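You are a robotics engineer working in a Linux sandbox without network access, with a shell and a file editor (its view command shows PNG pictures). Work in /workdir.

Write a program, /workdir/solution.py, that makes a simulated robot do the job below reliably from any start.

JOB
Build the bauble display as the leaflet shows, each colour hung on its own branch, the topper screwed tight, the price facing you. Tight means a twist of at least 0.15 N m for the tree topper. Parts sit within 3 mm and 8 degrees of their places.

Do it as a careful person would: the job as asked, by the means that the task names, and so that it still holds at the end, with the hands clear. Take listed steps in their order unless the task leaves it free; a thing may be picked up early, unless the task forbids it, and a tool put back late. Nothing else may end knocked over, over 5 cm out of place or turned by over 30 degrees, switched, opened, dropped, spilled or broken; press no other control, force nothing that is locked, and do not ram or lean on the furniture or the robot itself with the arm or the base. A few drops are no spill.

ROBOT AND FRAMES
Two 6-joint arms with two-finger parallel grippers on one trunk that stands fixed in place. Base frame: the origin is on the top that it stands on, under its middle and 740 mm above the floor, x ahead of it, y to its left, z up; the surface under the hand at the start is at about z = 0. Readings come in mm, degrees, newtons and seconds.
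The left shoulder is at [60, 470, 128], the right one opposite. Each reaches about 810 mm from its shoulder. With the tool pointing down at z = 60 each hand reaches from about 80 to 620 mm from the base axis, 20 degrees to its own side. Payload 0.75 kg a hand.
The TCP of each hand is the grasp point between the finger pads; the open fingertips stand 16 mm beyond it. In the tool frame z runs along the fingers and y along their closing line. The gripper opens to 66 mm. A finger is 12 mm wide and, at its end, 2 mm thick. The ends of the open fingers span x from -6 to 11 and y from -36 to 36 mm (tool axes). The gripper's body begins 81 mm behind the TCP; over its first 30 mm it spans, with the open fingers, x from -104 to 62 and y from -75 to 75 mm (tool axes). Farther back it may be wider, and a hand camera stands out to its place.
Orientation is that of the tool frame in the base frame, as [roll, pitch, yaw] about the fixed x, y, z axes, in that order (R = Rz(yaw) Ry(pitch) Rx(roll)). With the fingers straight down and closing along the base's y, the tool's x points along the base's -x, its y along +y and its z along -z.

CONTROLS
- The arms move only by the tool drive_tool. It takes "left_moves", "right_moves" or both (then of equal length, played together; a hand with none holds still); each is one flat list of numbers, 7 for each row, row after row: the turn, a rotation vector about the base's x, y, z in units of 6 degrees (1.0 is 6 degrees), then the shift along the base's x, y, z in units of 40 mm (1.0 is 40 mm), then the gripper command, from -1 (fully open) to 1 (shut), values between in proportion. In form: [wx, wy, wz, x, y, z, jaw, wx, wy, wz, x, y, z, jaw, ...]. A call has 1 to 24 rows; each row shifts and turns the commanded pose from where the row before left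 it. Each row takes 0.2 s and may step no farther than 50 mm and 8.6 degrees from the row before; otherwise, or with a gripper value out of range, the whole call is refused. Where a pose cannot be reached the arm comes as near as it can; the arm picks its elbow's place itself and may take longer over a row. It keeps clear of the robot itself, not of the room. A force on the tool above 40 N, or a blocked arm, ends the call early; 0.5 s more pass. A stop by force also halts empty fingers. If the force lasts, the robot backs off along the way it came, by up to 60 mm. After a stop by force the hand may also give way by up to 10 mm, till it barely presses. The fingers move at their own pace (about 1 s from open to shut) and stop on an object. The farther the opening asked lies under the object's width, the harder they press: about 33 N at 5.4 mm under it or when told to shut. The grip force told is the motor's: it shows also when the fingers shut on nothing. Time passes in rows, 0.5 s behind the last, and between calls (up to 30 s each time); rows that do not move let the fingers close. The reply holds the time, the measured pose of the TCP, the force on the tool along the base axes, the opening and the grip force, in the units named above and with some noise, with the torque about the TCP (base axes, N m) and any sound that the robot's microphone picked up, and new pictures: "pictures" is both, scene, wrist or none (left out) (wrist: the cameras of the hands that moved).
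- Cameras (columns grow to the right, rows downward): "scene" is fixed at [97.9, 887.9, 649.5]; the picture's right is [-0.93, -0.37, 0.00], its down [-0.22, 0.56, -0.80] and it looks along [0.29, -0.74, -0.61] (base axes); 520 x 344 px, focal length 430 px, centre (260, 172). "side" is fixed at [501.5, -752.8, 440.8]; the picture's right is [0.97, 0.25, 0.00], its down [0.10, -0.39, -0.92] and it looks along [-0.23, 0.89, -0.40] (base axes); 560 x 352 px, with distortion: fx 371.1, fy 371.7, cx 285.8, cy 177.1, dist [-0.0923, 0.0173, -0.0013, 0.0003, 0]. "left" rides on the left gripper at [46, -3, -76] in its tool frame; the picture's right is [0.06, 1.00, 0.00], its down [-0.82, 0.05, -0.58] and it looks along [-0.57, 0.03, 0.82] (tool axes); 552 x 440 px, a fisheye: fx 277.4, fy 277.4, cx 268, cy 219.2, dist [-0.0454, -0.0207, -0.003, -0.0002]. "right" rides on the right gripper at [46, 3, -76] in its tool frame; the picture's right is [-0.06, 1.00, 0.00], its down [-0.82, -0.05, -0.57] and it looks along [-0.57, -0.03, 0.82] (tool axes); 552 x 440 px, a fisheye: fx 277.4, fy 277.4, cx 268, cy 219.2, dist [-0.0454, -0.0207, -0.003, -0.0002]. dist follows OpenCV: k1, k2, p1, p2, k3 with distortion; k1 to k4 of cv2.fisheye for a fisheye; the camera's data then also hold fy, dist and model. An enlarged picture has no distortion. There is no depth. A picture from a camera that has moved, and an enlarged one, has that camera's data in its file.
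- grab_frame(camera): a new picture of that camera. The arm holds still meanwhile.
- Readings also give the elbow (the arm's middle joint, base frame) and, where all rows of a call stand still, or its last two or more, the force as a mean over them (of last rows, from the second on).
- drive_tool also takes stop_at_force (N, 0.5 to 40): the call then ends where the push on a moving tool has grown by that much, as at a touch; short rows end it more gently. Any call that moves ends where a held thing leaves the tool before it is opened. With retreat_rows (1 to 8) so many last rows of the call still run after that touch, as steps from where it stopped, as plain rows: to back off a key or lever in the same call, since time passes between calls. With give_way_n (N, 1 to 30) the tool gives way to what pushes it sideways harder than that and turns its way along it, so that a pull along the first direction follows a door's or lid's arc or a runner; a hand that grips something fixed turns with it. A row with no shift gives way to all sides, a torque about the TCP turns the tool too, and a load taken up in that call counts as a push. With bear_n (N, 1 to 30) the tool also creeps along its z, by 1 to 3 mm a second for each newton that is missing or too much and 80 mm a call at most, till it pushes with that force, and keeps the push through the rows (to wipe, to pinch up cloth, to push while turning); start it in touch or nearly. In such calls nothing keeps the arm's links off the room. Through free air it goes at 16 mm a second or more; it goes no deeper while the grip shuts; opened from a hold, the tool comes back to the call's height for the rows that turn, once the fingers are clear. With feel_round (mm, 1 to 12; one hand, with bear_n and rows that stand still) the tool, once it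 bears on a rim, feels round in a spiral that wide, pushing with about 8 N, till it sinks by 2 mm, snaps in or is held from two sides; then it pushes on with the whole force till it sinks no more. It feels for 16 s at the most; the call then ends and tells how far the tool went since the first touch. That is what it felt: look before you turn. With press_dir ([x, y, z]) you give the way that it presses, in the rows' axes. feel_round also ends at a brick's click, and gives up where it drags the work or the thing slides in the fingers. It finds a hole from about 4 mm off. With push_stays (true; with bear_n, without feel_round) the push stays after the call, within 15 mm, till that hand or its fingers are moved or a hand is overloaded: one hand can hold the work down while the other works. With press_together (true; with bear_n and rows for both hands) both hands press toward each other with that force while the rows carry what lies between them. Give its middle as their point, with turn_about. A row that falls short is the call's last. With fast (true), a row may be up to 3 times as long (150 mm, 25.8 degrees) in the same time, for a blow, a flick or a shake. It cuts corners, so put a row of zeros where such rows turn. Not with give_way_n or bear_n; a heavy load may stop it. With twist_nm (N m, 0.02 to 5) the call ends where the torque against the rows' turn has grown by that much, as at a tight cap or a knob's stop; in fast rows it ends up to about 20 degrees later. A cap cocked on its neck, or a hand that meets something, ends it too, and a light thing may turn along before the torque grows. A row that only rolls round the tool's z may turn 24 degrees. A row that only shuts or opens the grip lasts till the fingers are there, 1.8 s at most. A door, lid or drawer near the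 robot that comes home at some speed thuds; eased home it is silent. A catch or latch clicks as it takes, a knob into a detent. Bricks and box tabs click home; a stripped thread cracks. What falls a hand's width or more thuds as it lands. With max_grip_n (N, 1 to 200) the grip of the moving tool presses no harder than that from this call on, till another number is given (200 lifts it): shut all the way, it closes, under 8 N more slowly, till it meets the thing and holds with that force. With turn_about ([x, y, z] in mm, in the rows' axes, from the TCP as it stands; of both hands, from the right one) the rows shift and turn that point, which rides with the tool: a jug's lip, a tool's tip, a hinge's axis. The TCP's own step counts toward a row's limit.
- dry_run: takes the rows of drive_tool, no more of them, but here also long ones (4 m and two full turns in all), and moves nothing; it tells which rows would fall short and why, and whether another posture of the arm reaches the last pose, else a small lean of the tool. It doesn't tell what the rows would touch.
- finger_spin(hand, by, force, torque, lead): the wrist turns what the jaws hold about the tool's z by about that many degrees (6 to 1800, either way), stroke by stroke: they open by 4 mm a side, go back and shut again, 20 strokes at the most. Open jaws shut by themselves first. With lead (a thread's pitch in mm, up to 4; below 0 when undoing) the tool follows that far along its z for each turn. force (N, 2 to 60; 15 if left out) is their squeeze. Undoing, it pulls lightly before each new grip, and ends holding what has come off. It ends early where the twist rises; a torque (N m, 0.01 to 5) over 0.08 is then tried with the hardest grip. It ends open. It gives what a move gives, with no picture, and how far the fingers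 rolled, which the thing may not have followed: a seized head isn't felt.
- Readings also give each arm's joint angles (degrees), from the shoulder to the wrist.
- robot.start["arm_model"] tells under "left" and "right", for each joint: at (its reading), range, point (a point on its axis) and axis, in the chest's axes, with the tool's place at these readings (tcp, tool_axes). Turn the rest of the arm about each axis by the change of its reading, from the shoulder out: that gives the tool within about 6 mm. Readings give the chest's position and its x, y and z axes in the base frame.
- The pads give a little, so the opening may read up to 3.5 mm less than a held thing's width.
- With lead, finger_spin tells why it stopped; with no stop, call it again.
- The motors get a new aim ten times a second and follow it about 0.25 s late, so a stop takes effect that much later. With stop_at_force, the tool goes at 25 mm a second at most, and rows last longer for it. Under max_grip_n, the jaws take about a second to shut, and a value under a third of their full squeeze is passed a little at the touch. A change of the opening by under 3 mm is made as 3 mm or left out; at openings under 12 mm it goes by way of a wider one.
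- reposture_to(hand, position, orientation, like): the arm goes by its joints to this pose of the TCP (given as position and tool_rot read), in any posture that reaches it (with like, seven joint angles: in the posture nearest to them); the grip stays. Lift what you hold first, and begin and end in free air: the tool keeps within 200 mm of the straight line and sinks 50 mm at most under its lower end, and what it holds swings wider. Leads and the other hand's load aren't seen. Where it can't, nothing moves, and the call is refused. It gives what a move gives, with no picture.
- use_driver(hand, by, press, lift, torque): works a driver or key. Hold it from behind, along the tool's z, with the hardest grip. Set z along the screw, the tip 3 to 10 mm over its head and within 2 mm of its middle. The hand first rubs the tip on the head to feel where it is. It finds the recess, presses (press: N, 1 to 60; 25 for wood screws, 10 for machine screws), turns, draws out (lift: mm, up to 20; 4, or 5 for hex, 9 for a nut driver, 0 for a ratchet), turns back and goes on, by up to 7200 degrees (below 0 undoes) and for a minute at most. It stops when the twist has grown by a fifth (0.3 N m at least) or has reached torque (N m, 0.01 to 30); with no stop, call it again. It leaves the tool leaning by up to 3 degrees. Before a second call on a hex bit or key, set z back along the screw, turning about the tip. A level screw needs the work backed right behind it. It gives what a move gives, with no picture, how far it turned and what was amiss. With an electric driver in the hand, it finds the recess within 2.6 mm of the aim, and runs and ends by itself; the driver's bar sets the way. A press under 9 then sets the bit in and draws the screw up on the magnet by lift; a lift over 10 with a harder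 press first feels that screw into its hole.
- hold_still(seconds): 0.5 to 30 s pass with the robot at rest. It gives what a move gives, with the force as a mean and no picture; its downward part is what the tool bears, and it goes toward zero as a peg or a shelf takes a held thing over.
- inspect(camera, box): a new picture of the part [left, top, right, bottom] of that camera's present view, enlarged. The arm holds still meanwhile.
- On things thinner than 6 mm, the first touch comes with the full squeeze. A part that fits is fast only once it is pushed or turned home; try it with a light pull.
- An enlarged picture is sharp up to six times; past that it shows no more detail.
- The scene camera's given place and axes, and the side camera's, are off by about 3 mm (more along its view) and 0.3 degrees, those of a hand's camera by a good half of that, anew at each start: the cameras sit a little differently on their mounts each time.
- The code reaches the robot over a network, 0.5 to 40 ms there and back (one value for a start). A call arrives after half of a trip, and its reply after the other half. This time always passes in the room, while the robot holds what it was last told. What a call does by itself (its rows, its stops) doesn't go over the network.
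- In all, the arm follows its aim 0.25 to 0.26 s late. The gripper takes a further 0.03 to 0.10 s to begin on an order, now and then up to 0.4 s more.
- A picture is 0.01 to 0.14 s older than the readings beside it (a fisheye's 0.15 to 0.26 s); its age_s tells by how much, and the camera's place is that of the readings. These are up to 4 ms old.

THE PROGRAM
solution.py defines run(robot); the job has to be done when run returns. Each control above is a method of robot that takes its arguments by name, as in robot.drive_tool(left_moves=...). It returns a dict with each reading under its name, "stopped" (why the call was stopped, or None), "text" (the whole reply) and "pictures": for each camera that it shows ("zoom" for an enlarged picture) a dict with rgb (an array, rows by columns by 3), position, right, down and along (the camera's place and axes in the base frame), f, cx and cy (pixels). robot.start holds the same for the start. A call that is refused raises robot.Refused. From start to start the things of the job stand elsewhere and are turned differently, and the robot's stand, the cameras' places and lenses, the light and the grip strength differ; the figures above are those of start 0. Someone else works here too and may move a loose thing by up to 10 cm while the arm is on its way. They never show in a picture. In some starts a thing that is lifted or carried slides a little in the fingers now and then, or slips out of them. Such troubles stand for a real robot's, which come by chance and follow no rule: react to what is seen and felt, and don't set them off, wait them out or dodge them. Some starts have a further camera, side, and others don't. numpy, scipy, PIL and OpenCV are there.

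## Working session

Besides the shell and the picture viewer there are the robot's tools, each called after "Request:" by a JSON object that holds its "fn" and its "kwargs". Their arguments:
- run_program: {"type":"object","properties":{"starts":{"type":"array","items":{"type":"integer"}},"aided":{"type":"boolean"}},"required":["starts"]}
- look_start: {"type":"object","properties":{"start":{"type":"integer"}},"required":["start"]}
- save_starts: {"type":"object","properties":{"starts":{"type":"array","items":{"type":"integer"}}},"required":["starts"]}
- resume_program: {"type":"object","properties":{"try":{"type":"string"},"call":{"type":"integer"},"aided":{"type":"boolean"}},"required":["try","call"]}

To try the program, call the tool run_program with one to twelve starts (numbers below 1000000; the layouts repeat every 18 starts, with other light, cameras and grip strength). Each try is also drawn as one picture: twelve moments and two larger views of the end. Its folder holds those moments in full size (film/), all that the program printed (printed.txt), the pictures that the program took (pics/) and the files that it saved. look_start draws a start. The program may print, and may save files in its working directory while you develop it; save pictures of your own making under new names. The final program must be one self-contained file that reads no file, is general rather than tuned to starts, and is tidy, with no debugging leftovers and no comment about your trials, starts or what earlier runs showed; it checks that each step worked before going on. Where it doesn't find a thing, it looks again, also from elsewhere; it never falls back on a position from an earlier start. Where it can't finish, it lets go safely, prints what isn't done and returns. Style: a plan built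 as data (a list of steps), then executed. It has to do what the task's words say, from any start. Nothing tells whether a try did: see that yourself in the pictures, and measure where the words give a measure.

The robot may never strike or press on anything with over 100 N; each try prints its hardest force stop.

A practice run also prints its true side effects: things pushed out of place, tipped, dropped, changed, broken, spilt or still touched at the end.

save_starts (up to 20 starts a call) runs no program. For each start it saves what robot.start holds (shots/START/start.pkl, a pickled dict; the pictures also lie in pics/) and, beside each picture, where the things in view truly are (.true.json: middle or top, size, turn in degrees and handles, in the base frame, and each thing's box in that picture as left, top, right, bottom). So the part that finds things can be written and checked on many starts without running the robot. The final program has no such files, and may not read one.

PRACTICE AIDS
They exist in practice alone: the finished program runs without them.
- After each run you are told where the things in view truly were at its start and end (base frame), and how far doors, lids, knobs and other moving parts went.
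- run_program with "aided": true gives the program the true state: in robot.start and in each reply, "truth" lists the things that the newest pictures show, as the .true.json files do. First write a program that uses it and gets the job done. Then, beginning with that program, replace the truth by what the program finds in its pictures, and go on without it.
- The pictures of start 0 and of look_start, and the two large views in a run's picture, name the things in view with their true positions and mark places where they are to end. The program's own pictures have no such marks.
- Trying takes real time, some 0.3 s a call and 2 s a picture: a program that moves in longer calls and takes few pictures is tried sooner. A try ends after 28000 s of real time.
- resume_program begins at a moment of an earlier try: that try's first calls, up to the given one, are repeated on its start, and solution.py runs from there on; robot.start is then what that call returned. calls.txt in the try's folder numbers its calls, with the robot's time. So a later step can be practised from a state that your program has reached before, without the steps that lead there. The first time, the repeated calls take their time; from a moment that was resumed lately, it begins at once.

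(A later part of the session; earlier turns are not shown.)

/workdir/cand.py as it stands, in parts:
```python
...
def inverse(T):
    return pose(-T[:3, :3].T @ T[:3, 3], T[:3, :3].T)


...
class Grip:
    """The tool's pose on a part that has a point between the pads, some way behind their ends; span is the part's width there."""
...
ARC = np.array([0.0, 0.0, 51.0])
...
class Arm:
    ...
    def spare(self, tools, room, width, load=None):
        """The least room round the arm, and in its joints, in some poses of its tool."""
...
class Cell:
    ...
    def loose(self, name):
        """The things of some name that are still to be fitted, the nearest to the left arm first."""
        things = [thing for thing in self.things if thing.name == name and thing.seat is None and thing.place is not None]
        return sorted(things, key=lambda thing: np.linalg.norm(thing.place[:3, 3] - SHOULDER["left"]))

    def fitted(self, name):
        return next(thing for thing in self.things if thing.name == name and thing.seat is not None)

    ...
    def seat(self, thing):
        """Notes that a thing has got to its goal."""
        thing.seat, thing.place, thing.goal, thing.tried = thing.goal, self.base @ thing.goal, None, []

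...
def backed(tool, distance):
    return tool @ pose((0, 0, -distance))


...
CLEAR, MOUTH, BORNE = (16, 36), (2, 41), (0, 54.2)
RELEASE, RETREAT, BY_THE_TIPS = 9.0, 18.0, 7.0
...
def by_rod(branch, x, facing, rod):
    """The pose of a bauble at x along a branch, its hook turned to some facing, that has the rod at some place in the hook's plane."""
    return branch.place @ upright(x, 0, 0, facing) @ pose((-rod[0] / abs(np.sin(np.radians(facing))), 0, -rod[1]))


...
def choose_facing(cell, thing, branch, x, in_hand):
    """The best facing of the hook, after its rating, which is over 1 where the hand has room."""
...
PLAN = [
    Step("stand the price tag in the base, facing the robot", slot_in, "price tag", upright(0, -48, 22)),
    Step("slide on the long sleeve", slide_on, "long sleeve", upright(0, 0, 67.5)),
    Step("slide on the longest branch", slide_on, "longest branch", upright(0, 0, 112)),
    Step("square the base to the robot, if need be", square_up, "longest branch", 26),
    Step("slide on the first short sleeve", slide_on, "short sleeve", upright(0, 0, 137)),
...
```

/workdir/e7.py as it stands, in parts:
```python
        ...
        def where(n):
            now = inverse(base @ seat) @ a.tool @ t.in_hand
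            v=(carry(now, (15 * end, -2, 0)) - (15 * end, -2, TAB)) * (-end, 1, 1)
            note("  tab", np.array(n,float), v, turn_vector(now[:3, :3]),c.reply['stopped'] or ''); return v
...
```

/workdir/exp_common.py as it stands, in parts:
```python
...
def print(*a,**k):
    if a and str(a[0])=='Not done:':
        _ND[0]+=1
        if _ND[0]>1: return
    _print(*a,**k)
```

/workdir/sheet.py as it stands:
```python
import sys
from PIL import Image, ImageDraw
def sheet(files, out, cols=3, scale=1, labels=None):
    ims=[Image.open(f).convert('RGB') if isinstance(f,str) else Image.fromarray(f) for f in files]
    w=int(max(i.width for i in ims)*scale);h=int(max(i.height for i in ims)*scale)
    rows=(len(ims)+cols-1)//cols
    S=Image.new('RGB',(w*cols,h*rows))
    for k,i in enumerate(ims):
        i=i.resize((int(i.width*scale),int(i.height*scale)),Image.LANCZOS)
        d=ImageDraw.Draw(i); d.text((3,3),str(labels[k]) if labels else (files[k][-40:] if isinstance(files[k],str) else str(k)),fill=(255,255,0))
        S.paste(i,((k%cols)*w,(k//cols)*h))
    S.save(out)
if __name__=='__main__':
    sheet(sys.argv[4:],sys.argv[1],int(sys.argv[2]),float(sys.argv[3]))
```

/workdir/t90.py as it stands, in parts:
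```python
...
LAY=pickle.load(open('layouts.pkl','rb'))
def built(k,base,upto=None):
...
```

```bash
cd /workdir; ls runs | tail -14; cat runs/056_start9549/printed.txt; tail -75 runs/056_start9549/calls.txt | cut -c1-170
```

```text
055_start8408
055_start8530
056_start10096
056_start10205
056_start9002
056_start9111
056_start9220
056_start9330
056_start9439
056_start9549
056_start9659
056_start9768
056_start9877
056_start9987
see that a pink bauble still hangs on the shortest branch, 50 mm from the post: the pink bauble does not hang on the shortest branch
see that a pink bauble still hangs on the shortest branch, 50 mm from the post: the pink bauble does not hang on the shortest branch
see that a pink bauble still hangs on the shortest branch, 50 mm from the post: the pink bauble does not hang on the shortest branch
see that a pink bauble still hangs on the shortest branch, 50 mm from the post: the pink bauble does not hang on the shortest branch
see that a pink bauble still hangs on the shortest branch, 50 mm from the post: the pink bauble does not hang on the shortest branch
see that a pink bauble still hangs on the shortest branch, 50 mm from the post: the pink bauble does not hang on the shortest branch
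Stopped: it has gone wrong too often
Not done: see that a pink bauble still hangs on the shortest branch, 50 mm from the post
1240 1713.9 s drive_tool
1241 1715.3 s drive_tool
1242 1716.5 s hold_still
1243 1716.5 s inspect
1244 1718.1 s drive_tool
1245 1719.3 s hold_still
1246 1719.3 s inspect
1247 1721.4 s drive_tool
1248 1722.6 s hold_still
1249 1722.6 s inspect
1250 1724.0 s hold_still
1251 1724.0 s inspect
1252 1725.0 s drive_tool
1253 1725.8 s drive_tool
1254 1725.8 s grab_frame
1255 1727.9 s drive_tool
1256 1729.2 s drive_tool
1257 1730.4 s hold_still
1258 1730.4 s inspect
1259 1732.0 s drive_tool
1260 1733.2 s hold_still
1261 1733.2 s inspect
1262 1735.3 s drive_tool
1263 1736.5 s hold_still
1264 1736.6 s inspect
1265 1737.9 s hold_still
1266 1737.9 s inspect
1267 1739.0 s drive_tool
1268 1739.7 s drive_tool
1269 1739.7 s grab_frame
1270 1741.8 s drive_tool
1271 1743.1 s drive_tool
1272 1744.3 s hold_still
1273 1744.3 s inspect
1274 1745.9 s drive_tool
1275 1747.1 s hold_still
1276 1747.2 s inspect
1277 1749.2 s drive_tool
1278 1750.5 s hold_still
1279 1750.5 s inspect
1280 1751.8 s hold_still
1281 1751.8 s inspect
1282 1752.9 s drive_tool
1283 1753.6 s drive_tool
1284 1753.6 s grab_frame
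1285 1755.7 s drive_tool
1286 1757.0 s drive_tool
1287 1758.2 s hold_still
1288 1758.2 s inspect
1289 1759.8 s drive_tool
1290 1761.0 s hold_still
1291 1761.1 s inspect
1292 1763.3 s drive_tool
1293 1764.6 s hold_still
1294 1764.6 s inspect
1295 1765.9 s hold_still
1296 1765.9 s inspect
1297 1767.0 s drive_tool
1298 1767.7 s drive_tool
1299 1767.7 s grab_frame
1300 1769.9 s drive_tool
1301 1771.2 s drive_tool
1302 1772.4 s hold_still
1303 1772.5 s inspect
1304 1774.1 s drive_tool
1305 1775.3 s hold_still
1306 1775.3 s inspect
1307 1777.4 s drive_tool
1308 1778.6 s hold_still
1309 1778.6 s inspect
1310 1780.0 s hold_still
1311 1780.0 s inspect
1312 1780.8 s drive_tool
1313 1781.6 s drive_tool
1314 1784.9 s drive_tool
```

```bash
cd /workdir; cat ps.py; ls runs/056_start9549/pics | tail -110 | tr '\n' ' '; sed -n 1170,1240p runs/056_start9549/calls.txt | awk '{printf "%s:%s ", $1, substr($4,1,1)}'
```

```text
# ps.py RUN first count [step]: sheet of the try's own pictures
import sys,glob,os,cv2,numpy as np
from sheet import sheet
run,first,count=sys.argv[1],int(sys.argv[2]),int(sys.argv[3]); step=int(sys.argv[4]) if len(sys.argv)>4 else 1
fs=sorted(glob.glob(f'runs/{run}/pics/*.png'),key=lambda f:int(os.path.basename(f).split('_')[0]))
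fs=[f for f in fs if int(os.path.basename(f).split('_')[0])>=first][::step][:count] if first>=0 else fs[first:][::step][:count]
ims=[cv2.resize(np.clip(cv2.imread(f)[:,:,::-1]*1.25,0,255).astype(np.uint8),(552,552)) for f in fs]
sheet(ims,'v/a.png',int(os.environ.get('C',4)),float(os.environ.get('S',0.5)),[os.path.basename(f)[:-4] for f in fs])
543_zoom.json 543_zoom.png 552_zoom.json 552_zoom.png 559_zoom.json 559_zoom.png 562_zoom.json 562_zoom.png 569_zoom.json 569_zoom.png 574_zoom.json 574_zoom.png 598_zoom.json 598_zoom.png 611_zoom.json 611_zoom.png 625_zoom.json 625_zoom.png 638_zoom.json 638_zoom.png 652_zoom.json 652_zoom.png 665_zoom.json 665_zoom.png 679_zoom.json 679_zoom.png 692_zoom.json 692_zoom.png 706_zoom.json 706_zoom.png 719_zoom.json 719_zoom.png 733_zoom.json 733_zoom.png 746_zoom.json 746_zoom.png 760_zoom.json 760_zoom.png 773_zoom.json 773_zoom.png 787_zoom.json 787_zoom.png 800_zoom.json 800_zoom.png 810_zoom.json 810_zoom.png 813_scene.json 813_scene.png 817_zoom.json 817_zoom.png 820_zoom.json 820_zoom.png 825_zoom.json 825_zoom.png 833_zoom.json 833_zoom.png 840_zoom.json 840_zoom.png 844_zoom.json 844_zoom.png 850_zoom.json 850_zoom.png 854_zoom.json 854_zoom.png 861_zoom.json 861_zoom.png 867_zoom.json 867_zoom.png 875_zoom.json 875_zoom.png 887_zoom.json 887_zoom.png 891_zoom.json 891_zoom.png 897_zoom.json 897_zoom.png 900_zoom.json 900_zoom.png 904_zoom.json 904_zoom.png 914_zoom.json 914_zoom.png 919_zoom.json 919_zoom.png 927_zoom.json 927_zoom.png 934_zoom.json 934_zoom.png 938_zoom.json 938_zoom.png 944_zoom.json 944_zoom.png 948_zoom.json 948_zoom.png 954_zoom.json 954_zoom.png 959_zoom.json 959_zoom.png 968_zoom.json 968_zoom.png 978_zoom.json 978_zoom.png 982_zoom.json 982_zoom.png 988_zoom.json 988_zoom.png 992_zoom.json 992_zoom.png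 999_zoom.json 999_zoom.png 1170:i 1171:d 1172:d 1173:d 1174:d 1175:h 1176:i 1177:d 1178:d 1179:h 1180:i 1181:d 1182:d 1183:d 1184:d 1185:d 1186:d 1187:d 1188:d 1189:d 1190:h 1191:i 1192:d 1193:d 1194:d 1195:d 1196:d 1197:d 1198:h 1199:i 1200:d 1201:d 1202:d 1203:d 1204:h 1205:i 1206:d 1207:d 1208:d 1209:d 1210:d 1211:h 1212:i 1213:d 1214:d 1215:d 1216:h 1217:i 1218:d 1219:d 1220:h 1221:i 1222:d 1223:d 1224:h 1225:i 1226:d 1227:h 1228:i 1229:d 1230:h 1231:i 1232:d 1233:h 1234:i 1235:h 1236:i 1237:d 1238:d 1239:g 1240:d 
```

```bash
cd /workdir; ls runs/056_start9549/pics | grep png | sort -n | tail -60 | tr '\n' ' '; cat runs/056_start9549/pics/1229_zoom.json; C=5 S=0.55 python ps.py 056_start9549 1210 20
```

```text
1123_zoom.png 1128_zoom.png 1136_zoom.png 1141_zoom.png 1145_zoom.png 1151_zoom.png 1156_zoom.png 1161_zoom.png 1166_zoom.png 1174_zoom.png 1177_zoom.png 1181_zoom.png 1188_zoom.png 1192_zoom.png 1196_zoom.png 1201_zoom.png 1210_zoom.png 1215_zoom.png 1219_zoom.png 1225_zoom.png 1229_zoom.png 1236_zoom.png 1242_zoom.png 1246_zoom.png 1257_zoom.png 1265_zoom.png 1271_zoom.png 1278_zoom.png 1283_zoom.png 1287_zoom.png 1291_zoom.png 1295_zoom.png 1298_zoom.png 1301_zoom.png 1303_zoom.png 1306_scene.png 1310_zoom.png 1313_zoom.png 1316_zoom.png 1318_zoom.png 1321_scene.png 1325_zoom.png 1328_zoom.png 1331_zoom.png 1333_zoom.png 1336_scene.png 1340_zoom.png 1343_zoom.png 1346_zoom.png 1348_zoom.png 1351_scene.png 1355_zoom.png 1358_zoom.png 1361_zoom.png 1363_zoom.png 1366_scene.png 1370_zoom.png 1373_zoom.png 1376_zoom.png 1378_zoom.png {"position": [309.5, 238.9, 327.6], "right": [0.9997, -0.0212, -0.0088], "down": [0.0025, -0.2771, 0.9608], "along": [-0.0228, -0.9606, -0.277], "f": 715.7, "cx": 285.1, "cy": 635.4, "age_s": 0.185}
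```

View /workdir/v/a.png

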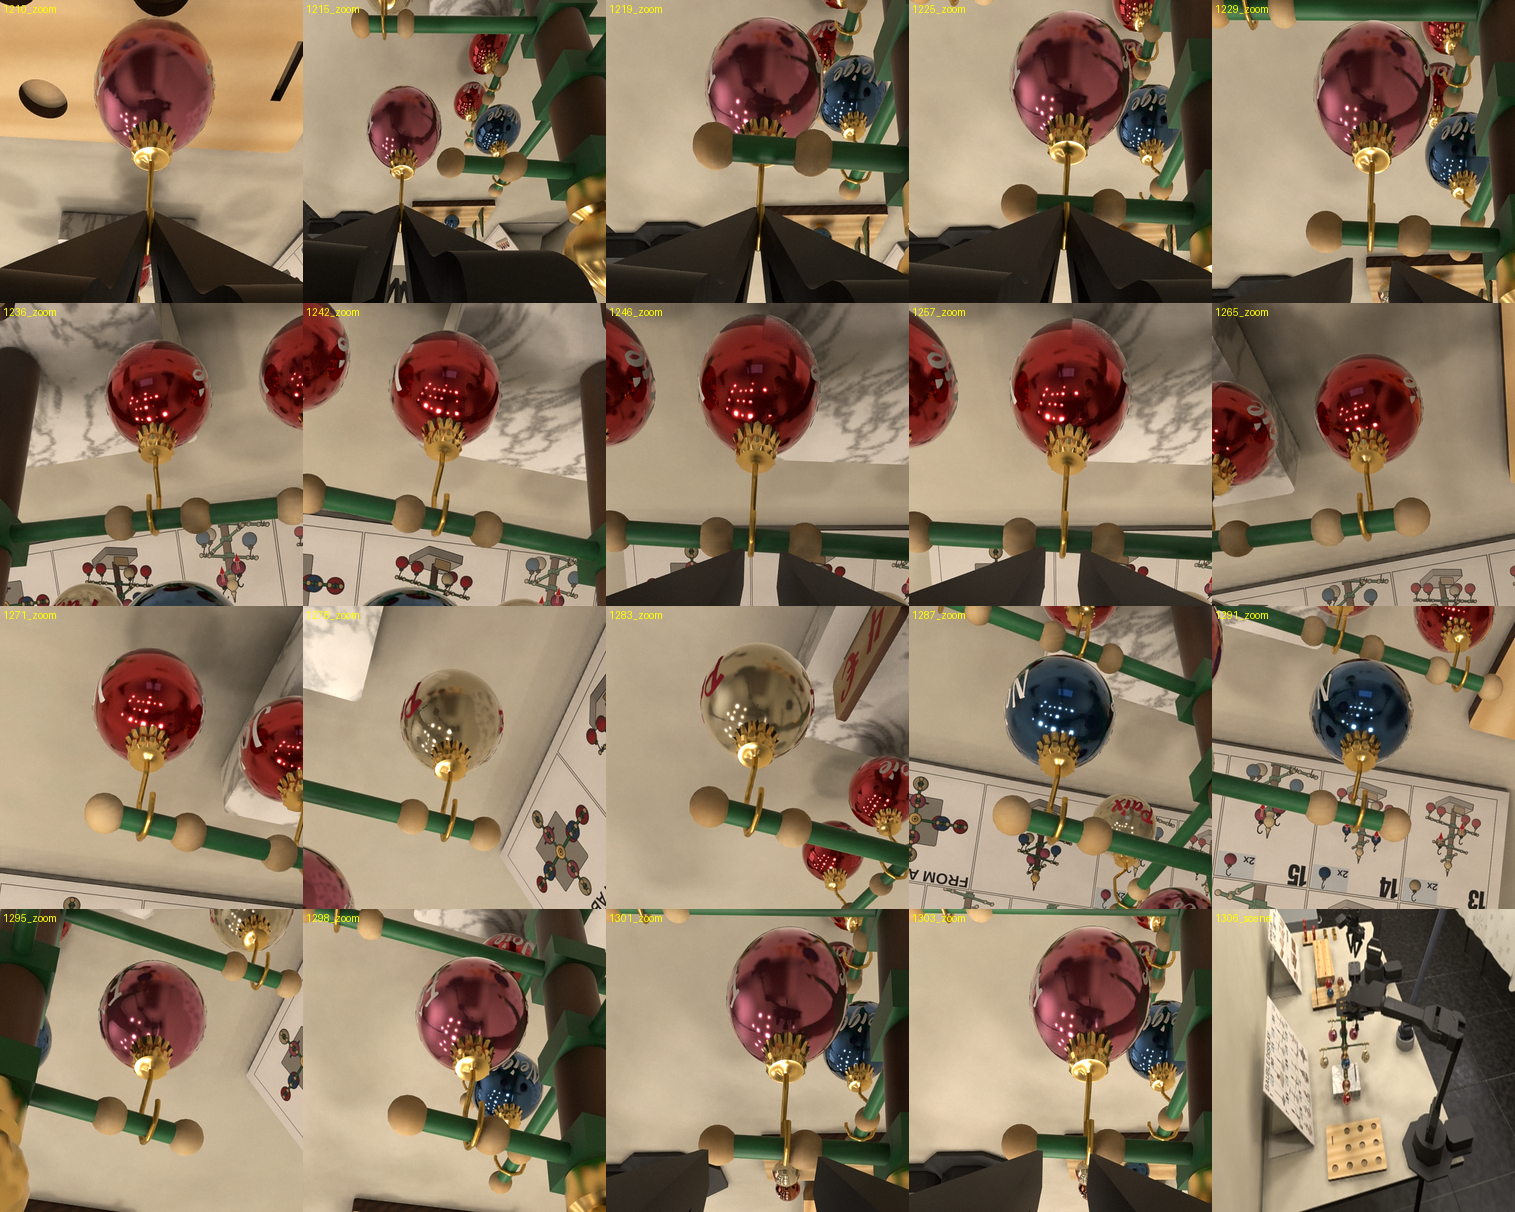

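```bash
cd /workdir; cat src/e_arm.py; grep -n "class Bauble" -A42 src/d_models.py
```

```text
# ---------------------------------------------------------------- the room

class Trouble(Exception):
    """Something did not go as it should."""


class BadGrip(Trouble):
    """The hand has to put down what it holds, and take it anew."""

    def __init__(self, arm):
        super().__init__("the %s does not sit well in the %s hand" % (arm.held.name, arm.side))


class Lost(Trouble):
    """A thing has been looked for everywhere in vain."""


# A ValueError comes from a fit to a picture that shows too little.
MISHAPS = (Trouble, ValueError)


class Room:
    """What an arm has to keep clear of: a floor, large bodies with flat faces, and a cloud."""

    def __init__(self, floor, slabs, clouds):
        self.floor, self.slabs = floor, slabs
        self.cloud = np.vstack(clouds + [body.cloud_at(place) for body, place in slabs])

    def gaps(self, body, place):
        """The distances of a body from the floor and from all else."""
        own = body.cloud_at(place)
        return (own[:, 2] - own[:, 3]).min() - self.floor, min(body.gap(place, self.cloud), *(slab.gap(at, own) for slab, at in self.slabs))


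PEDESTAL = Rod((0, 0, 0), (0, 0, 120), 72).cloud(20)


def limbs(side, q):
    points = chain(side, q)[1]
    return [Rod(points[1], points[2], 50), Rod(points[2], points[3], 38)]


def gaps(side, q, room, width, load=None):
    """The room to spare round each piece of an arm in a posture; load is a body with its pose in the hand."""
    tool, links = forward(side, q), limbs(side, q)
    own = np.vstack([PEDESTAL + [*SHOULDER[side][:2], 0, 0], links[0].cloud(20)])
    found = [*room.gaps(fingers(round(width)), tool), *np.subtract(room.gaps(PALM, tool), 5), PALM.gap(tool, own)]
    found += [(link.distance(room.cloud[:, :3]) - room.cloud[:, 3]).min() - 15 for link in links]
    if load:
        found += [*room.gaps(load[0], tool @ load[1]), load[0].gap(tool @ load[1], own)]
    return np.array(found)


def sweep(side, a, b):
    """About how far the hand's farthest point goes between two postures."""
    d = difference(forward(side, b), forward(side, a))
    return max(np.linalg.norm(d[:3]) + 2.6 * np.linalg.norm(d[3:]), 3 * np.abs(b - a).max())


class Route:
    """Finds postures that lead from a start to a goal. The room to spare has to grow with the distance from them, up to a margin."""

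    def __init__(self, side, start, goal, room_at, margin, growth):
        self.side, self.start, self.goal, self.room_at, self.margin, self.growth = side, start, goal, room_at, margin, growth
        self.ends, self.dice = [(end, room_at(end) - 1.5) for end in (start, goal)], np.random.default_rng(0)

    def clear(self, q):
        needed = [np.minimum(spare + 0.3 * far, max(spare.min(), 2) + self.growth * far)
                  for end, spare in self.ends for far in [sweep(self.side, end, q)]]
        return np.all(self.room_at(q) >= np.minimum(self.margin, np.minimum(*needed)))

    def free(self, *way):
        steps = np.vstack([np.linspace(a, b, 2 + int(sweep(self.side, a, b) / 14))[1:] for a, b in zip(way, way[1:])])
        return all(map(self.clear, steps[np.argsort(np.arange(len(steps)) * 0.618 % 1)]))

    def stray(self, near, size, drift):
        """A posture at random round another one, or None."""
        q = joints_for(self.side, nudged(forward(self.side, near), size * self.dice.normal([*drift, 0, 0, 0], [40, 40, 40, 8, 8, 8])), near)
        return q if to_limits(q) > 4 and q[2] > JOINT_LOW[2] + 10 else None

    def branch(self, tree, q):
        for way in sorted(tree, key=lambda way: np.abs(way[-1] - q) @ [6, 6, 6, 3, 3, 2])[:2]:
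            if self.free(way[-1], q):
                tree.append(way + [q])
                return tree[-1]

    def find(self, rise):
        """A way, found by growing a tree from each end, toward the shoulder and upward, or None."""
        if self.free(self.start, self.goal):
            return [self.start, self.goal]
        trees = [[self.start]], [[self.goal]]
        for k in range(700):
            near = self.start + (self.goal - self.start) * self.dice.choice([0, 1, self.dice.random()])
            drift = 25 * unit(SHOULDER[self.side] - forward(self.side, near)[:3, 3]) + [0, 0, rise]
            q = self.stray(near, 0.3 + self.dice.random() * min(3, k / 25), drift)
            ways = [self.branch(tree, q) for tree in trees] if q is not None and self.room_at(q).min() > self.margin / 2 else [None]
            if all(ways):
                return self.pruned(ways[0] + ways[1][-2::-1])

    def cost(self, *way):
        """Grows with a way's length, and with the height from which a load would fall."""
        return sum(sweep(self.side, a, b) * max(130, forward(self.side, q)[2, 3]) ** 2 for a, b in zip(way, way[1:]) for q in (a, b))

    def pruned(self, way):
        for i in range(len(way) - 2, 0, -1):
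            if self.cost(way[i - 1], way[i + 1]) < 1.15 * self.cost(*way[i - 1:i + 2]) and self.free(way[i - 1], way[i + 1]):
                del way[i]
        return way

    def lowered(self, way):
        """A shorter and lower way, found by trying small changes."""
        way = [q for a, b in zip(way, way[1:]) for q in (a, (a + b) / 2)] + way[-1:]
        for size, i in product(np.linspace(1, 0.3, 50), range(1, len(way) - 1)):
            before, now, after = way[i - 1:i + 2]
            q = self.stray(now + self.dice.random() * 0.25 * (before + after - 2 * now), size, (0, 0, 0))
            if q is not None and self.cost(before, q, after) < 0.98 * self.cost(before, now, after) and self.free(before, q, after):
                way[i] = q
        return self.pruned(way)


# ---------------------------------------------------------------- an arm with its camera

class Arm:
    """Poses here are true ones: the joints' readings are corrected by calibrated offsets."""

    def __init__(self, cell, side):
        self.cell, self.side = cell, side
        self.offsets, self.views, self.opening, self.trace = np.zeros(6), [], WIDEST, []
        self.held, self.grip, self.taken, self.pinch = None, None, pose(), 0.0
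        self.read = read_joints(side, cell.reply)
        self.trail = Trail(side)
        self.aim = self.trail.aim(self.read)
        start = cell.reply["pictures"][side]
        self.tint = table_tint(start["rgb"])
        self.lens = Picture(start, self.tint)
        self.mount = self.seen_mount = self.told_mount = inverse(forward(side, self.read)) @ self.lens.camera

    @property
    def q(self):
        return self.read + self.offsets

    @property
    def tool(self):
        return forward(self.side, self.q)

    @property
    def width(self):
        return self.cell.reply[self.side + "_grip_width"]

    @property
    def load(self):
        return self.held and (self.held.body, self.held.in_hand)

    def cloud(self):
        return np.vstack([PALM.cloud_at(self.tool), fingers(round(self.width)).cloud_at(self.tool)] +
                         [limb.cloud(20) for limb in limbs(self.side, self.q)])

    def posture(self, tool, near=None):
        q = joints_for(self.side, tool, near)
        return q if to_limits(q) > 0 else None

    def spare(self, tools, room, width, load=None):
        """The least room round the arm, and in its joints, in some poses of its tool."""
        least = np.inf
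        for q in map(self.posture, tools):
            if q is None or least < -20:
                return -99.0
            least = min(least, gaps(self.side, q, room, width, load).min(), 4 * to_limits(q) - 4)
        return least

    def drive(self, aims, rest=0, **options):
        """Plays commanded poses as rows. Tells whether they ran to their end."""
        jaw = 1 - 2 * float(np.clip(self.opening, 0, WIDEST)) / WIDEST
        aims = list(aims) + [aims[-1] if aims else self.aim] * rest
        for first in range(0, len(aims), 24):
            part = [self.aim] + aims[first:first + 24]
            steps = [difference(b, a) for a, b in zip(part, part[1:])]
            rows = [float(x) for d in steps for x in (*d[3:] / 6, *d[:3] / 40, jaw)]
            reply = self.cell.call("drive_tool", **{self.side + "_moves": rows}, **options)
            short = any("out of reach" in key for key in reply)
            self.aim = self.trail.aim(self.read) if short else forward(self.side, self.read) if reply["stopped"] else part[-1]
            if self.held and self.width < self.pinch / 2:
                raise Trouble("the %s has slipped out of the %s hand" % (self.held.name, self.side))
            if short or reply["stopped"]:
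                note("STOP", short, reply["stopped"])
                self.trail.age(0, 1000)
                return False
        return True

    def follow(self, postures, stride=30.0, rest=0, free=True, **options):
        """Goes through postures, commanding ahead of each joint by its friction and its sag.

        In free air, the miss at the end tells where the command really lies.
        """
        aims, start, here, step = [], self.q, self.q, np.zeros(6)
        for q in postures:
            step = q - here
            self.trail.push = np.where(np.abs(step) > 0.04, np.sign(step), self.trail.push)
            for between in np.linspace(here, q, 1 + int(np.ceil(sweep(self.side, here, q) / stride + 1e-6)))[1:]:
                aim, last = self.trail.aim(between - self.offsets), (aims or [self.aim])[-1]
                d = difference(aim, last)
                count = int(max(np.linalg.norm(d[:3]) / 48, np.linalg.norm(d[3:]) / 8.4)) + 1
                aims += [nudged(last, d * (k + 1) / count) for k in range(count)]
            here = q
        arrived = self.drive(aims, rest, **options)
        moved = np.abs(self.q - start)
        self.trail.age(moved.max(), 1)
        if arrived and free:
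            self.trail.learn(self.read, self.aim, np.abs(step) > np.where(moved > 0.12, 0.04, 0.25))
        return arrived

    def straight(self, start, end, near):
        """Postures along a straight line of the tool, or None where it leaves the arm's reach."""
        d, postures = difference(end, start), []
        for t in np.linspace(0, 1, 2 + int(np.linalg.norm(d * [1, 1, 1, 2, 2, 2]) / 20))[1:]:
            near = self.posture(nudged(start, d * t), near)
            if near is None:
                return None
            postures.append(near)
        return postures

    def move(self, tool, stride=12.0, **options):
        postures = self.straight(self.tool, tool, self.q)
        if postures is None:
            raise Trouble("a place is out of the %s hand's reach" % self.side)
        self.trace.append(self.tool)
        return self.follow(postures, stride, **options)

    def retrace(self):
        """Backs out of close quarters by the way that the hand came in."""
        for tool in self.trace[::-1]:
            self.move(tool, 8, free=False)
        self.trace = []

    def settle(self, tool, point=PAD, within=np.inf):
        """Creeps up to a pose in free air, so that no joint has to turn back, and mends a small miss at a point of the hand."""
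        way = difference(self.tool, tool)
        left = np.linalg.norm(way[:3])
        for short in [d for d in (7, 3) if left > d + 3]:
            self.move(nudged(tool, way * short / left), 6)
        for _ in range(4):
            self.move(tool, 6)
            miss = carry(tool, point) - carry(self.tool, point)
            if not within < np.linalg.norm(miss) < 8:
                break
        return miss

    def travel(self, tool, room):
        """Goes to a pose by a way that keeps clear of everything."""
        goal = self.posture(tool)
        if goal is None:
            raise Trouble("a place is out of the %s hand's reach" % self.side)
        width = max(self.width, self.opening)
        for margin, growth in ((20, 0.12), (14, 0.05), (8, 0.02)):
            route = Route(self.side, self.q, goal, lambda q: gaps(self.side, q, room, width, self.load), margin, growth)
            way = self.held and route.find(8) or route.find(35)
            if way:
                break
        else:
            raise Trouble("there is no free way for the %s hand" % self.side)
        note("TIGHT WAY", margin) if margin < 20 else None
        self.trace = []
        if self.held and len(way) > 2:
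            way = route.lowered(way)
        for q in way[1:]:
            ease = q + (self.q - q) * min(1, 15 / (sweep(self.side, self.q, q) + 1e-6))
            if not self.follow([ease, (ease + q) / 2, q], 40):
                raise Trouble("the %s hand was stopped on its way" % self.side)

    def open_to(self, width):
        self.opening = width
        self.drive([], 1)

    def close(self, force=200):
        self.opening = 0.0
        self.drive([], 1, max_grip_n=force)
        self.drive([], 2)
        self.pinch = self.width

    def pinches(self):
        """Whether the opening suits the grip; the pads give a little."""
        return -5.5 < self.width - self.grip.span < 2.5 and self.width >= self.pinch / 2

    def release(self, place, opening=None):
        """Opens the hand on what it holds, which is then at some place, or lost."""
        self.held.place, self.held.in_hand, self.held = place, None, None
        self.open_to(opening or self.grip.opening)

    def view(self, point, distance, azimuth, tilt, above=0.1):
        """The tool's pose from which its camera has a point ahead, a little clear of the fingers."""
        R = pointing(azimuth, tilt)
        camera = pose(R=R) @ self.mount
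        return pose(point - camera[:3, 3] - distance * unit(camera[:3, 2] - above * camera[:3, 1]), R)

    def zoom(self, points, margin=15):
        """An enlarged picture that takes in some points of the room, once the arm has come to rest."""
        self.cell.call("hold_still", seconds=0.7)
        uv = self.lens.project(carry(inverse(self.tool @ self.mount), points))
        low = np.clip(uv.min(0) - margin, 0, self.lens.size - 60)
        high = np.clip(uv.max(0) + margin, low + 60, self.lens.size)
        data = self.cell.call("inspect", camera=self.side, box=[int(x) for x in (*low, *high)])["pictures"]["zoom"]
        self.read = joints_for(self.side, camera_pose(data) @ inverse(self.told_mount), self.read)
        return Picture(data, self.tint, self.tool @ self.mount, [(fingers(round(self.width + 1)).shapes, inverse(self.mount), 1.0)])

    def calibrate_mount(self):
        """Finds where the camera sits from where it sees the open fingertips."""
        tips = fingertips(self.width)
        picture = self.zoom(carry(self.tool, np.vstack([tip.corners for tip in tips])))
        fit = Fit(lambda x: [(picture, [(tips, inverse(shifted(self.told_mount, x)))], [])], [2.5] * 3, slide=30)
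        if fit.support[0] > 0.2:
            self.mount = self.seen_mount = shifted(self.told_mount, fit.x)

    def misses(self, base):
        """How far, in units of their doubt, the arm's views of the base lie from a place of it."""
        return np.ravel([weights @ difference(camera @ inverse(forward(self.side, read + self.offsets) @ self.mount) @ base, seen)
                         for read, camera, seen, weights in self.views])
126:class Bauble(Kind):
127-    """Its hook opens toward +x."""
128-    slide, standing = 0.4, [upright(0, 0, 27, 90)]
129-    plain, lying = 1, [pose((0, 0, 24))]
130-    grips = [Grip(1.6, ARC, 180, tilt, 0.5) for tilt in (41, 38, 44, 48, 53)]
131-    loose_grips = [Grip(40, (0, 0, 0), 0, 0, 6, frame=T) for T in ANY_WAY[:8000]]
132-
133-    def __init__(self, colour):
134-        shapes = [ball((0, 0, 0), 20, "mirror"), lathe([(7.2, 18.5), (6, 26.2)], "brass", 12)]
135-        self.body = Body(shapes + [Rod(a, b, 0.8, "brass") for a, b in zip(HOOK, HOOK[1:])])
136-        self.probes = [(colour, 0.7 if colour == "red" else 0.5, np.vstack([ring(14, 0, 12), ring(8, -8, 4)])),
137-                       ("brass", 0.5, np.vstack([ring(4, 25, 6), ring(5, 21, 6)]))]
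138-
139-
140-TAB = 8.0
141-
142-
143-class Tag(Kind):
144-    """Its price is on the side of -y, and its cut edges are dark."""
145-    plate = rectangle(29, 16, 0, 4, (0, TAB + 16))[:, [0, 2, 1]]
146-    top = [(x * s, y * s, z) for s in (1, -1) for x, y, z in ((25, -2, 40), (28.8, -2, 37.4), (28.8, 2, 37.4), (25, 2, 40))]
147-    body = Body([Solid(np.vstack([plate - (0, 2, 0), plate + (0, 2, 0)])), block((-15, -2, 0), (15, 2, TAB)),
148-                 Face(plate - (0, 2, 0), (0, -1, 0), "plywood"), Face(plate + (0, 2, 0), (0, 1, 0), "plywood"),
149-                 Face(top, (0, 0, 1))])
150-    probes = [("reddish", 0.3, np.array(list(product(range(-16, 17, 4), [-2.0], (19, 24, 29))))),
151-              ("plywood", 0.9, np.array([(x, -2, z) for x in (-25, 25) for z in (14, 24, 34)] + [(x, -2, 37.5) for x in (-15, 0, 15)]))]
152-    standing = spun(10, pose((0, 0, 4.5)))
153-    lying = [T for face in (90, -90) for T in spun(10, pose((0, 0, 2), rot_x(face)) @ pose((0, 0, -24)))]
154-    grips = [Grip(4, (-8, 0, 21), 0, tilt, 8, roll, end) for end, tilt, roll in product(spun(180), (28, 34, 22, 40), (0, 180))]
155-
156-
157-KIT = [("longest branch", Branch((65, 122)), 1), ("long branch", Branch((98,)), 1),
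158-       ("short branch", Branch((74,)), 1), ("shortest branch", Branch((50,)), 1),
159-       ("long sleeve", Sleeve(75), 1), ("short sleeve", Sleeve(36), 3), ("topper", Topper(), 1),
160-       ("pink bauble", Bauble("pink"), 2), ("red bauble", Bauble("red"), 4), ("blue bauble", Bauble("blue"), 2),
161-       ("gold bauble", Bauble("gold"), 2), ("price tag", Tag(), 1)]
162-
163-
164-class Thing:
165-    """A part, with what is known of its pose: its place in the room, in the hand, or its seat on the base.
166-
167-    home is the place where it was laid out, goal the seat that it is being brought to, and
168-    tried lists the hand's poses in which it has been reached for.
```

```bash
cd /workdir; cat t94.py; cat mock.py | head -60; cat /tmp/bash_jobs.1000/d57bcc9cc6c9/stdout
```

```text
from t90 import *
def f(k):
    b=LAY[k][0]; y0=heading(b[:,0]); res=[]
    for d in (-20,-12,-5,0):
        c=built(k,upright(*b[:2,3],0,y0+d)); hung=[]; arm=c.left; out=[]
        for s in PLAN:
            if s.action is hang:
                t=c.loose(s.part)[0]; br=c.fitted(s.where[0]); X=s.where[1]; r,fa=choose_facing(c,t,br,X,inverse(t.kind.grips[0].tool))
                t.goal=inverse(c.base)@by_rod(br,X,fa,BORNE); c.seat(t); hung.append((t,br,X))
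        room=c.room(arm)
        for t,br,X in hung:
            hook=carry(br.place,(X,0,0))
            out.append(sum(any(arm.spare([arm.view(hook-(0,0,20),D,heading(-t.place[:,0])+tu,ti,0.2)],room,WIDEST)>20 for D in (170,200,240) for ti in (20,10,30)) for tu in (15,-15,35,-35)))
        res.append(''.join(map(str,out)))
    return '%2d %4d '%(k,y0)+' '.join(res)
if __name__=='__main__':
    from multiprocessing import Pool
    for r in Pool(2).imap(f,list(map(int,sys.argv[1:])) or range(18)): print(r,flush=True)
import pickle,numpy as np
class Mock:
    """kinematics only; pictures repeat the start's"""
    class Refused(Exception): pass
    def __init__(s,k,G):
        s.start=pickle.load(open(f'/workdir/shots/{k}/start.pkl','rb')); s.G=G; s.r=dict(s.start); s.aim={}; s.q={}; s.rows=0; s.calls=0; s.span=dict(left=0,right=0); s.mount={}
        for a in ('left','right'):
            q=G['read_joints'](a,s.start); s.q[a]=q; s.aim[a]=G['forward'](a,q-G['Trail'](a).terms(q)[0]); s.mount[a]=G['inverse'](G['forward'](a,q))@G['camera_pose'](s.start['pictures'][a])
    def drive_tool(s,**k):
        G=s.G; r=dict(s.r); s.calls+=1
        for a in ('left','right'):
            if a+'_moves' not in k: continue
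            M=np.array(k[a+'_moves']).reshape(-1,7); assert 1<=len(M)<=24; s.rows+=len(M)
            if 'bear_n' in k: M[0,5]-=11.5/40
            for m in M:
                assert np.linalg.norm(m[:3])*6<=8.6 and np.linalg.norm(m[3:6])*40<=50 and abs(m[6])<=1,m
                s.aim[a]=G['nudged'](s.aim[a],np.r_[m[3:6]*40,m[:3]*6]); c=G['joints_for'](a,s.aim[a],s.q[a]); assert c is not None,'out of reach'
                t=G['Trail'](a); t.push=np.ones(6); sg,F=t.terms(c); c=c+sg; s.q[a]=np.clip(s.q[a],c-F[:,1],c+F[:,1])
            q=s.q[a]; T,P,_=G['chain'](a,q); sg=-1 if a=='left' else 1
            r[a+'_position']=T[:3,3]; r[a+'_tool_rot']=G['Rotation'].from_matrix(T[:3,:3]).as_euler('xyz',degrees=True); r[a+'_elbow']=P[2]
            r[a+'_joint angles']=[q[0]*sg,q[1],0,q[2],q[3]*sg,q[4],q[5]*sg]; r[a+'_grip_width']=max((1-M[-1,6])*33,s.span[a] if M[-1,6]>.99 else 0)
        r['left_ft_torque']=[0,0,0.5*(r['left_grip_width']<34)]; r['text']=''; r['stopped']=None; s.r=r; return r
    def hold_still(s,seconds): return dict(s.r)
    def pic(s,c):
        d=dict(s.start['pictures'][c])
        if c in s.q:
            C=s.G['forward'](c,s.q[c])@s.mount[c]; d.update(position=C[:3,3],right=C[:3,0],down=C[:3,1],along=C[:3,2])
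        return d
    def grab_frame(s,camera): return {'pictures':{camera:s.pic(camera)}}
    def inspect(s,camera,box): return {'pictures':{'zoom':s.pic(camera)}}
src/c_vision.py:15:    "wood": lambda u, v, l: ramp(u, 0.03, 0.09) * ramp(u, 0.4
src/d_models.py:100:        self.probes = [("green", 0.9, np.vstack([rectangle(8
```

```bash
cd /workdir; cat t90.py | head -30; cat > t97.py <<'E'
# clearance of the hand when re-centring a hook on the fully dressed tree
from t90 import *
def f(k):
    b=LAY[k][0]; c=built(k,b); hung=[]; arm=c.left; out=[]
    for s in PLAN:
        if s.action is hang:
            t=c.loose(s.part)[0]; br=c.fitted(s.where[0]); X=s.where[1]; r,fa=choose_facing(c,t,br,X,inverse(t.kind.grips[0].tool))
            t.goal=inverse(c.base)@by_rod(br,X,fa,BORNE); c.seat(t); hung.append((t,br,X,90*np.sign(fa)))
    for t,br,X,fa in hung:
        room=c.room(arm,[t,br]); row=[]
        for tilt in (30,35,41,48,53,60,66,72):
            g=Grip(1.6,ARC,180,tilt,0.5); tool=by_rod(br,X,fa,BORNE)@g.tool
            row.append(min(arm.spare([backed(tool,d)],room,RELEASE) for d in (BY_THE_TIPS,16,RETREAT+BY_THE_TIPS)))
        out.append('%s %4d %4d '%(t.name[:4],X,fa)+' '.join('%5.1f'%r for r in row))
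    return '\n'.join(out)
for k in map(int,sys.argv[1:]): print(k); print(f(k))
E
export OMP_NUM_THREADS=1 OPENBLAS_NUM_THREADS=1; SRC=cand.py python t97.py 9 0
```

```text
# feasibility of every bauble place for base poses
import pickle,sys,os,numpy as np
from mock import Mock
G={}; exec(compile(open(os.environ.get('SRC','final_c.py')).read(),'s','exec'),G); globals().update({k:v for k,v in G.items() if not k.startswith("__")})
LAY=pickle.load(open('layouts.pkl','rb'))
def built(k,base,upto=None):
    m=Mock(k,G); c=Cell(m); c.base=base
    for t,p in zip(c.things,LAY[k][1]): t.place=t.home=p
    c.leaflet = pose((max(0, c.loose("price tag")[0].place[0, 3] + 40 - LEAFLET.low[0]), 0, 0))
    for a in (c.left,c.right): a.read=joints_for(a.side,PARKED[a.side])
    for s in PLAN[:upto or 12]:
        if s.action in (slot_in,slide_on,tighten):
            t=c.loose(s.part)[0]; t.goal=s.where; c.seat(t)
    return c
def rate(args):
    k,x,y,yaw=args; c=built(k,upright(x,y,0,yaw)); out=[]
    for s in PLAN:
        if s.action is hang:
            t=c.loose(s.part)[0]; b=c.fitted(s.where[0]); X=s.where[1]
            r=[choose_facing(c,t,b,X,inverse(g.tool)) for g in t.kind.grips]; best=max(r)
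            out.append(best[0]); t.goal=inverse(c.base)@by_rod(b,X,best[1],BORNE); c.seat(t)
    return '%d %3d %3d %4d: '%args+' '.join('%5.1f'%v for v in out)
if __name__=='__main__':
    from multiprocessing import Pool
    jobs=[(16,x,y,yaw) for x,y in ((357,145),(375,151)) for yaw in range(-145,-89,5)]
    for r in Pool(2).imap(rate,jobs): print(r,flush=True)
9
red    65  -90 -34.2 -33.3 -31.0 -23.3 -14.4 -19.8 -19.5 -20.5
red   -65  -90 -34.2 -33.3 -31.0 -23.3 -14.4 -19.8 -19.5 -20.5
red   122  -90   2.2   8.5   9.5  10.9  11.9  13.5  15.0  16.5
red  -122  -90   2.2   8.5   9.5  10.9  11.9  13.5  15.0  16.5
gold   98   90   2.2   6.0   9.5   9.7   9.7   9.7   9.3   6.4
gold  -98   90   2.2   6.0   9.5   9.7   9.7   9.7   9.3   6.4
blue   74  -90   3.5   8.4   9.0   8.1   8.2   9.3  11.3  14.1
blue  -74  -90   3.5   8.4   9.0   8.1   8.2   9.3  11.3  14.1
pink   50   90  16.8  17.4  18.2  19.3  20.0  21.1  22.2  23.3
pink  -50   90  16.8  17.4  18.2  19.3  20.0  21.1  22.2  23.3
0
red    65  -90 -34.2 -33.3 -31.0 -23.3 -14.4 -19.8 -19.5 -20.5
red   -65  -90 -34.2 -33.3 -31.0 -23.3 -14.4 -19.8 -19.5 -20.5
red   122  -90   2.2   8.5   9.5  10.9  11.9  13.5  15.0  16.5
red  -122  -90   2.2   8.5   9.5  10.9  11.9  13.5  15.0  16.5
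gold   98   90   2.2   6.0   9.5   9.7   9.7   9.7   9.3   6.4
gold  -98   90   2.2   6.0   9.5   9.7   9.7   9.7   9.3   6.4
blue   74  -90   3.5   8.4   9.0   8.1   8.2   9.3  11.3  14.1
blue  -74  -90   3.5   8.4   9.0   8.1   8.2   9.3  11.3  14.1
pink   50   90  16.8  17.4  18.2  19.3  20.0  21.1  22.2  23.3
pink  -50   90  16.8  17.4  18.2  19.3  20.0  21.1  22.2  23.3
```

```bash
cd /workdir; cat /tmp/bash_jobs.1000/d57bcc9cc6c9/stdout; C=5 S=0.55 python ps.py 056_start9549 875 15
```

```text
src/c_vision.py:15:    "wood": lambda u, v, l: ramp(u, 0.03, 0.09) * ramp(u, 0.4
src/d_models.py:100:        self.probes = [("green", 0.9, np.vstack([rectangle(8
t4616 0 0.92  | t4728 0 0.94  | t5258 0 0.92  | t5807 0 0.91  | t5917 0 0.90  | t6013 0 0.95  | t6124 0 0.95  | t6237 0 0.96  | t6352 0 0.95  | t6450 0 0.94 -short sleeve | t6566 0 0.96  | t6675 0 0.95 
t4616 245 0.92  | t4728 245 0.94  | t5258 245 0.91  | t5807 245 0.91  | t5917 245 0.90  | t6013 245 0.95  | t6124 245 0.94  | t6237 245 0.95  | t6352 245 0.95  | t6450 245 0.94  | t6566 245 0.95  | t6675 245 0.94 
t4616 275 0.91  | t4728 275 0.93  | t5258 275 0.91  | t5807 275 0.89  | t5917 275 0.90  | t6013 275 0.94  | t6124 275 0.94  | t6237 275 0.94  | t6352 275 0.94  | t6450 275 0.94  | t6566 275 0.95  | t6675 275 0.94 
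t4616 310 0.90  | t4728 310 0.92  | t5258 310 0.90  | t5807 310 0.81  | t5917 310 0.86  | t6013 310 0.91  | t6124 310 0.92  | t6237 310 0.90  | t6352 310 0.94  | t6450 310 0.92  | t6566 310 0.94  | t6675 310 0.91 
t4616 110 0.92  | t4728 110 0.94  | t5258 110 0.92  | t5807 110 0.90  | t5917 110 0.85  | t6013 110 0.95  | t6124 110 0.95  | t6237 110 0.95  | t6352 110 0.95  | t6450 110 0.94  | t6566 110 0.96  | t6675 110 0.95 
t4616 85 0.92  | t4728 85 0.94  | t5258 85 0.92  | t5807 85 0.90  | t5917 85 0.86  | t6013 85 0.94  | t6124 85 0.94  | t6237 85 0.95  | t6352 85 0.95  | t6450 85 0.94  | t6566 85 0.96  | t6675 85 0.94 
```

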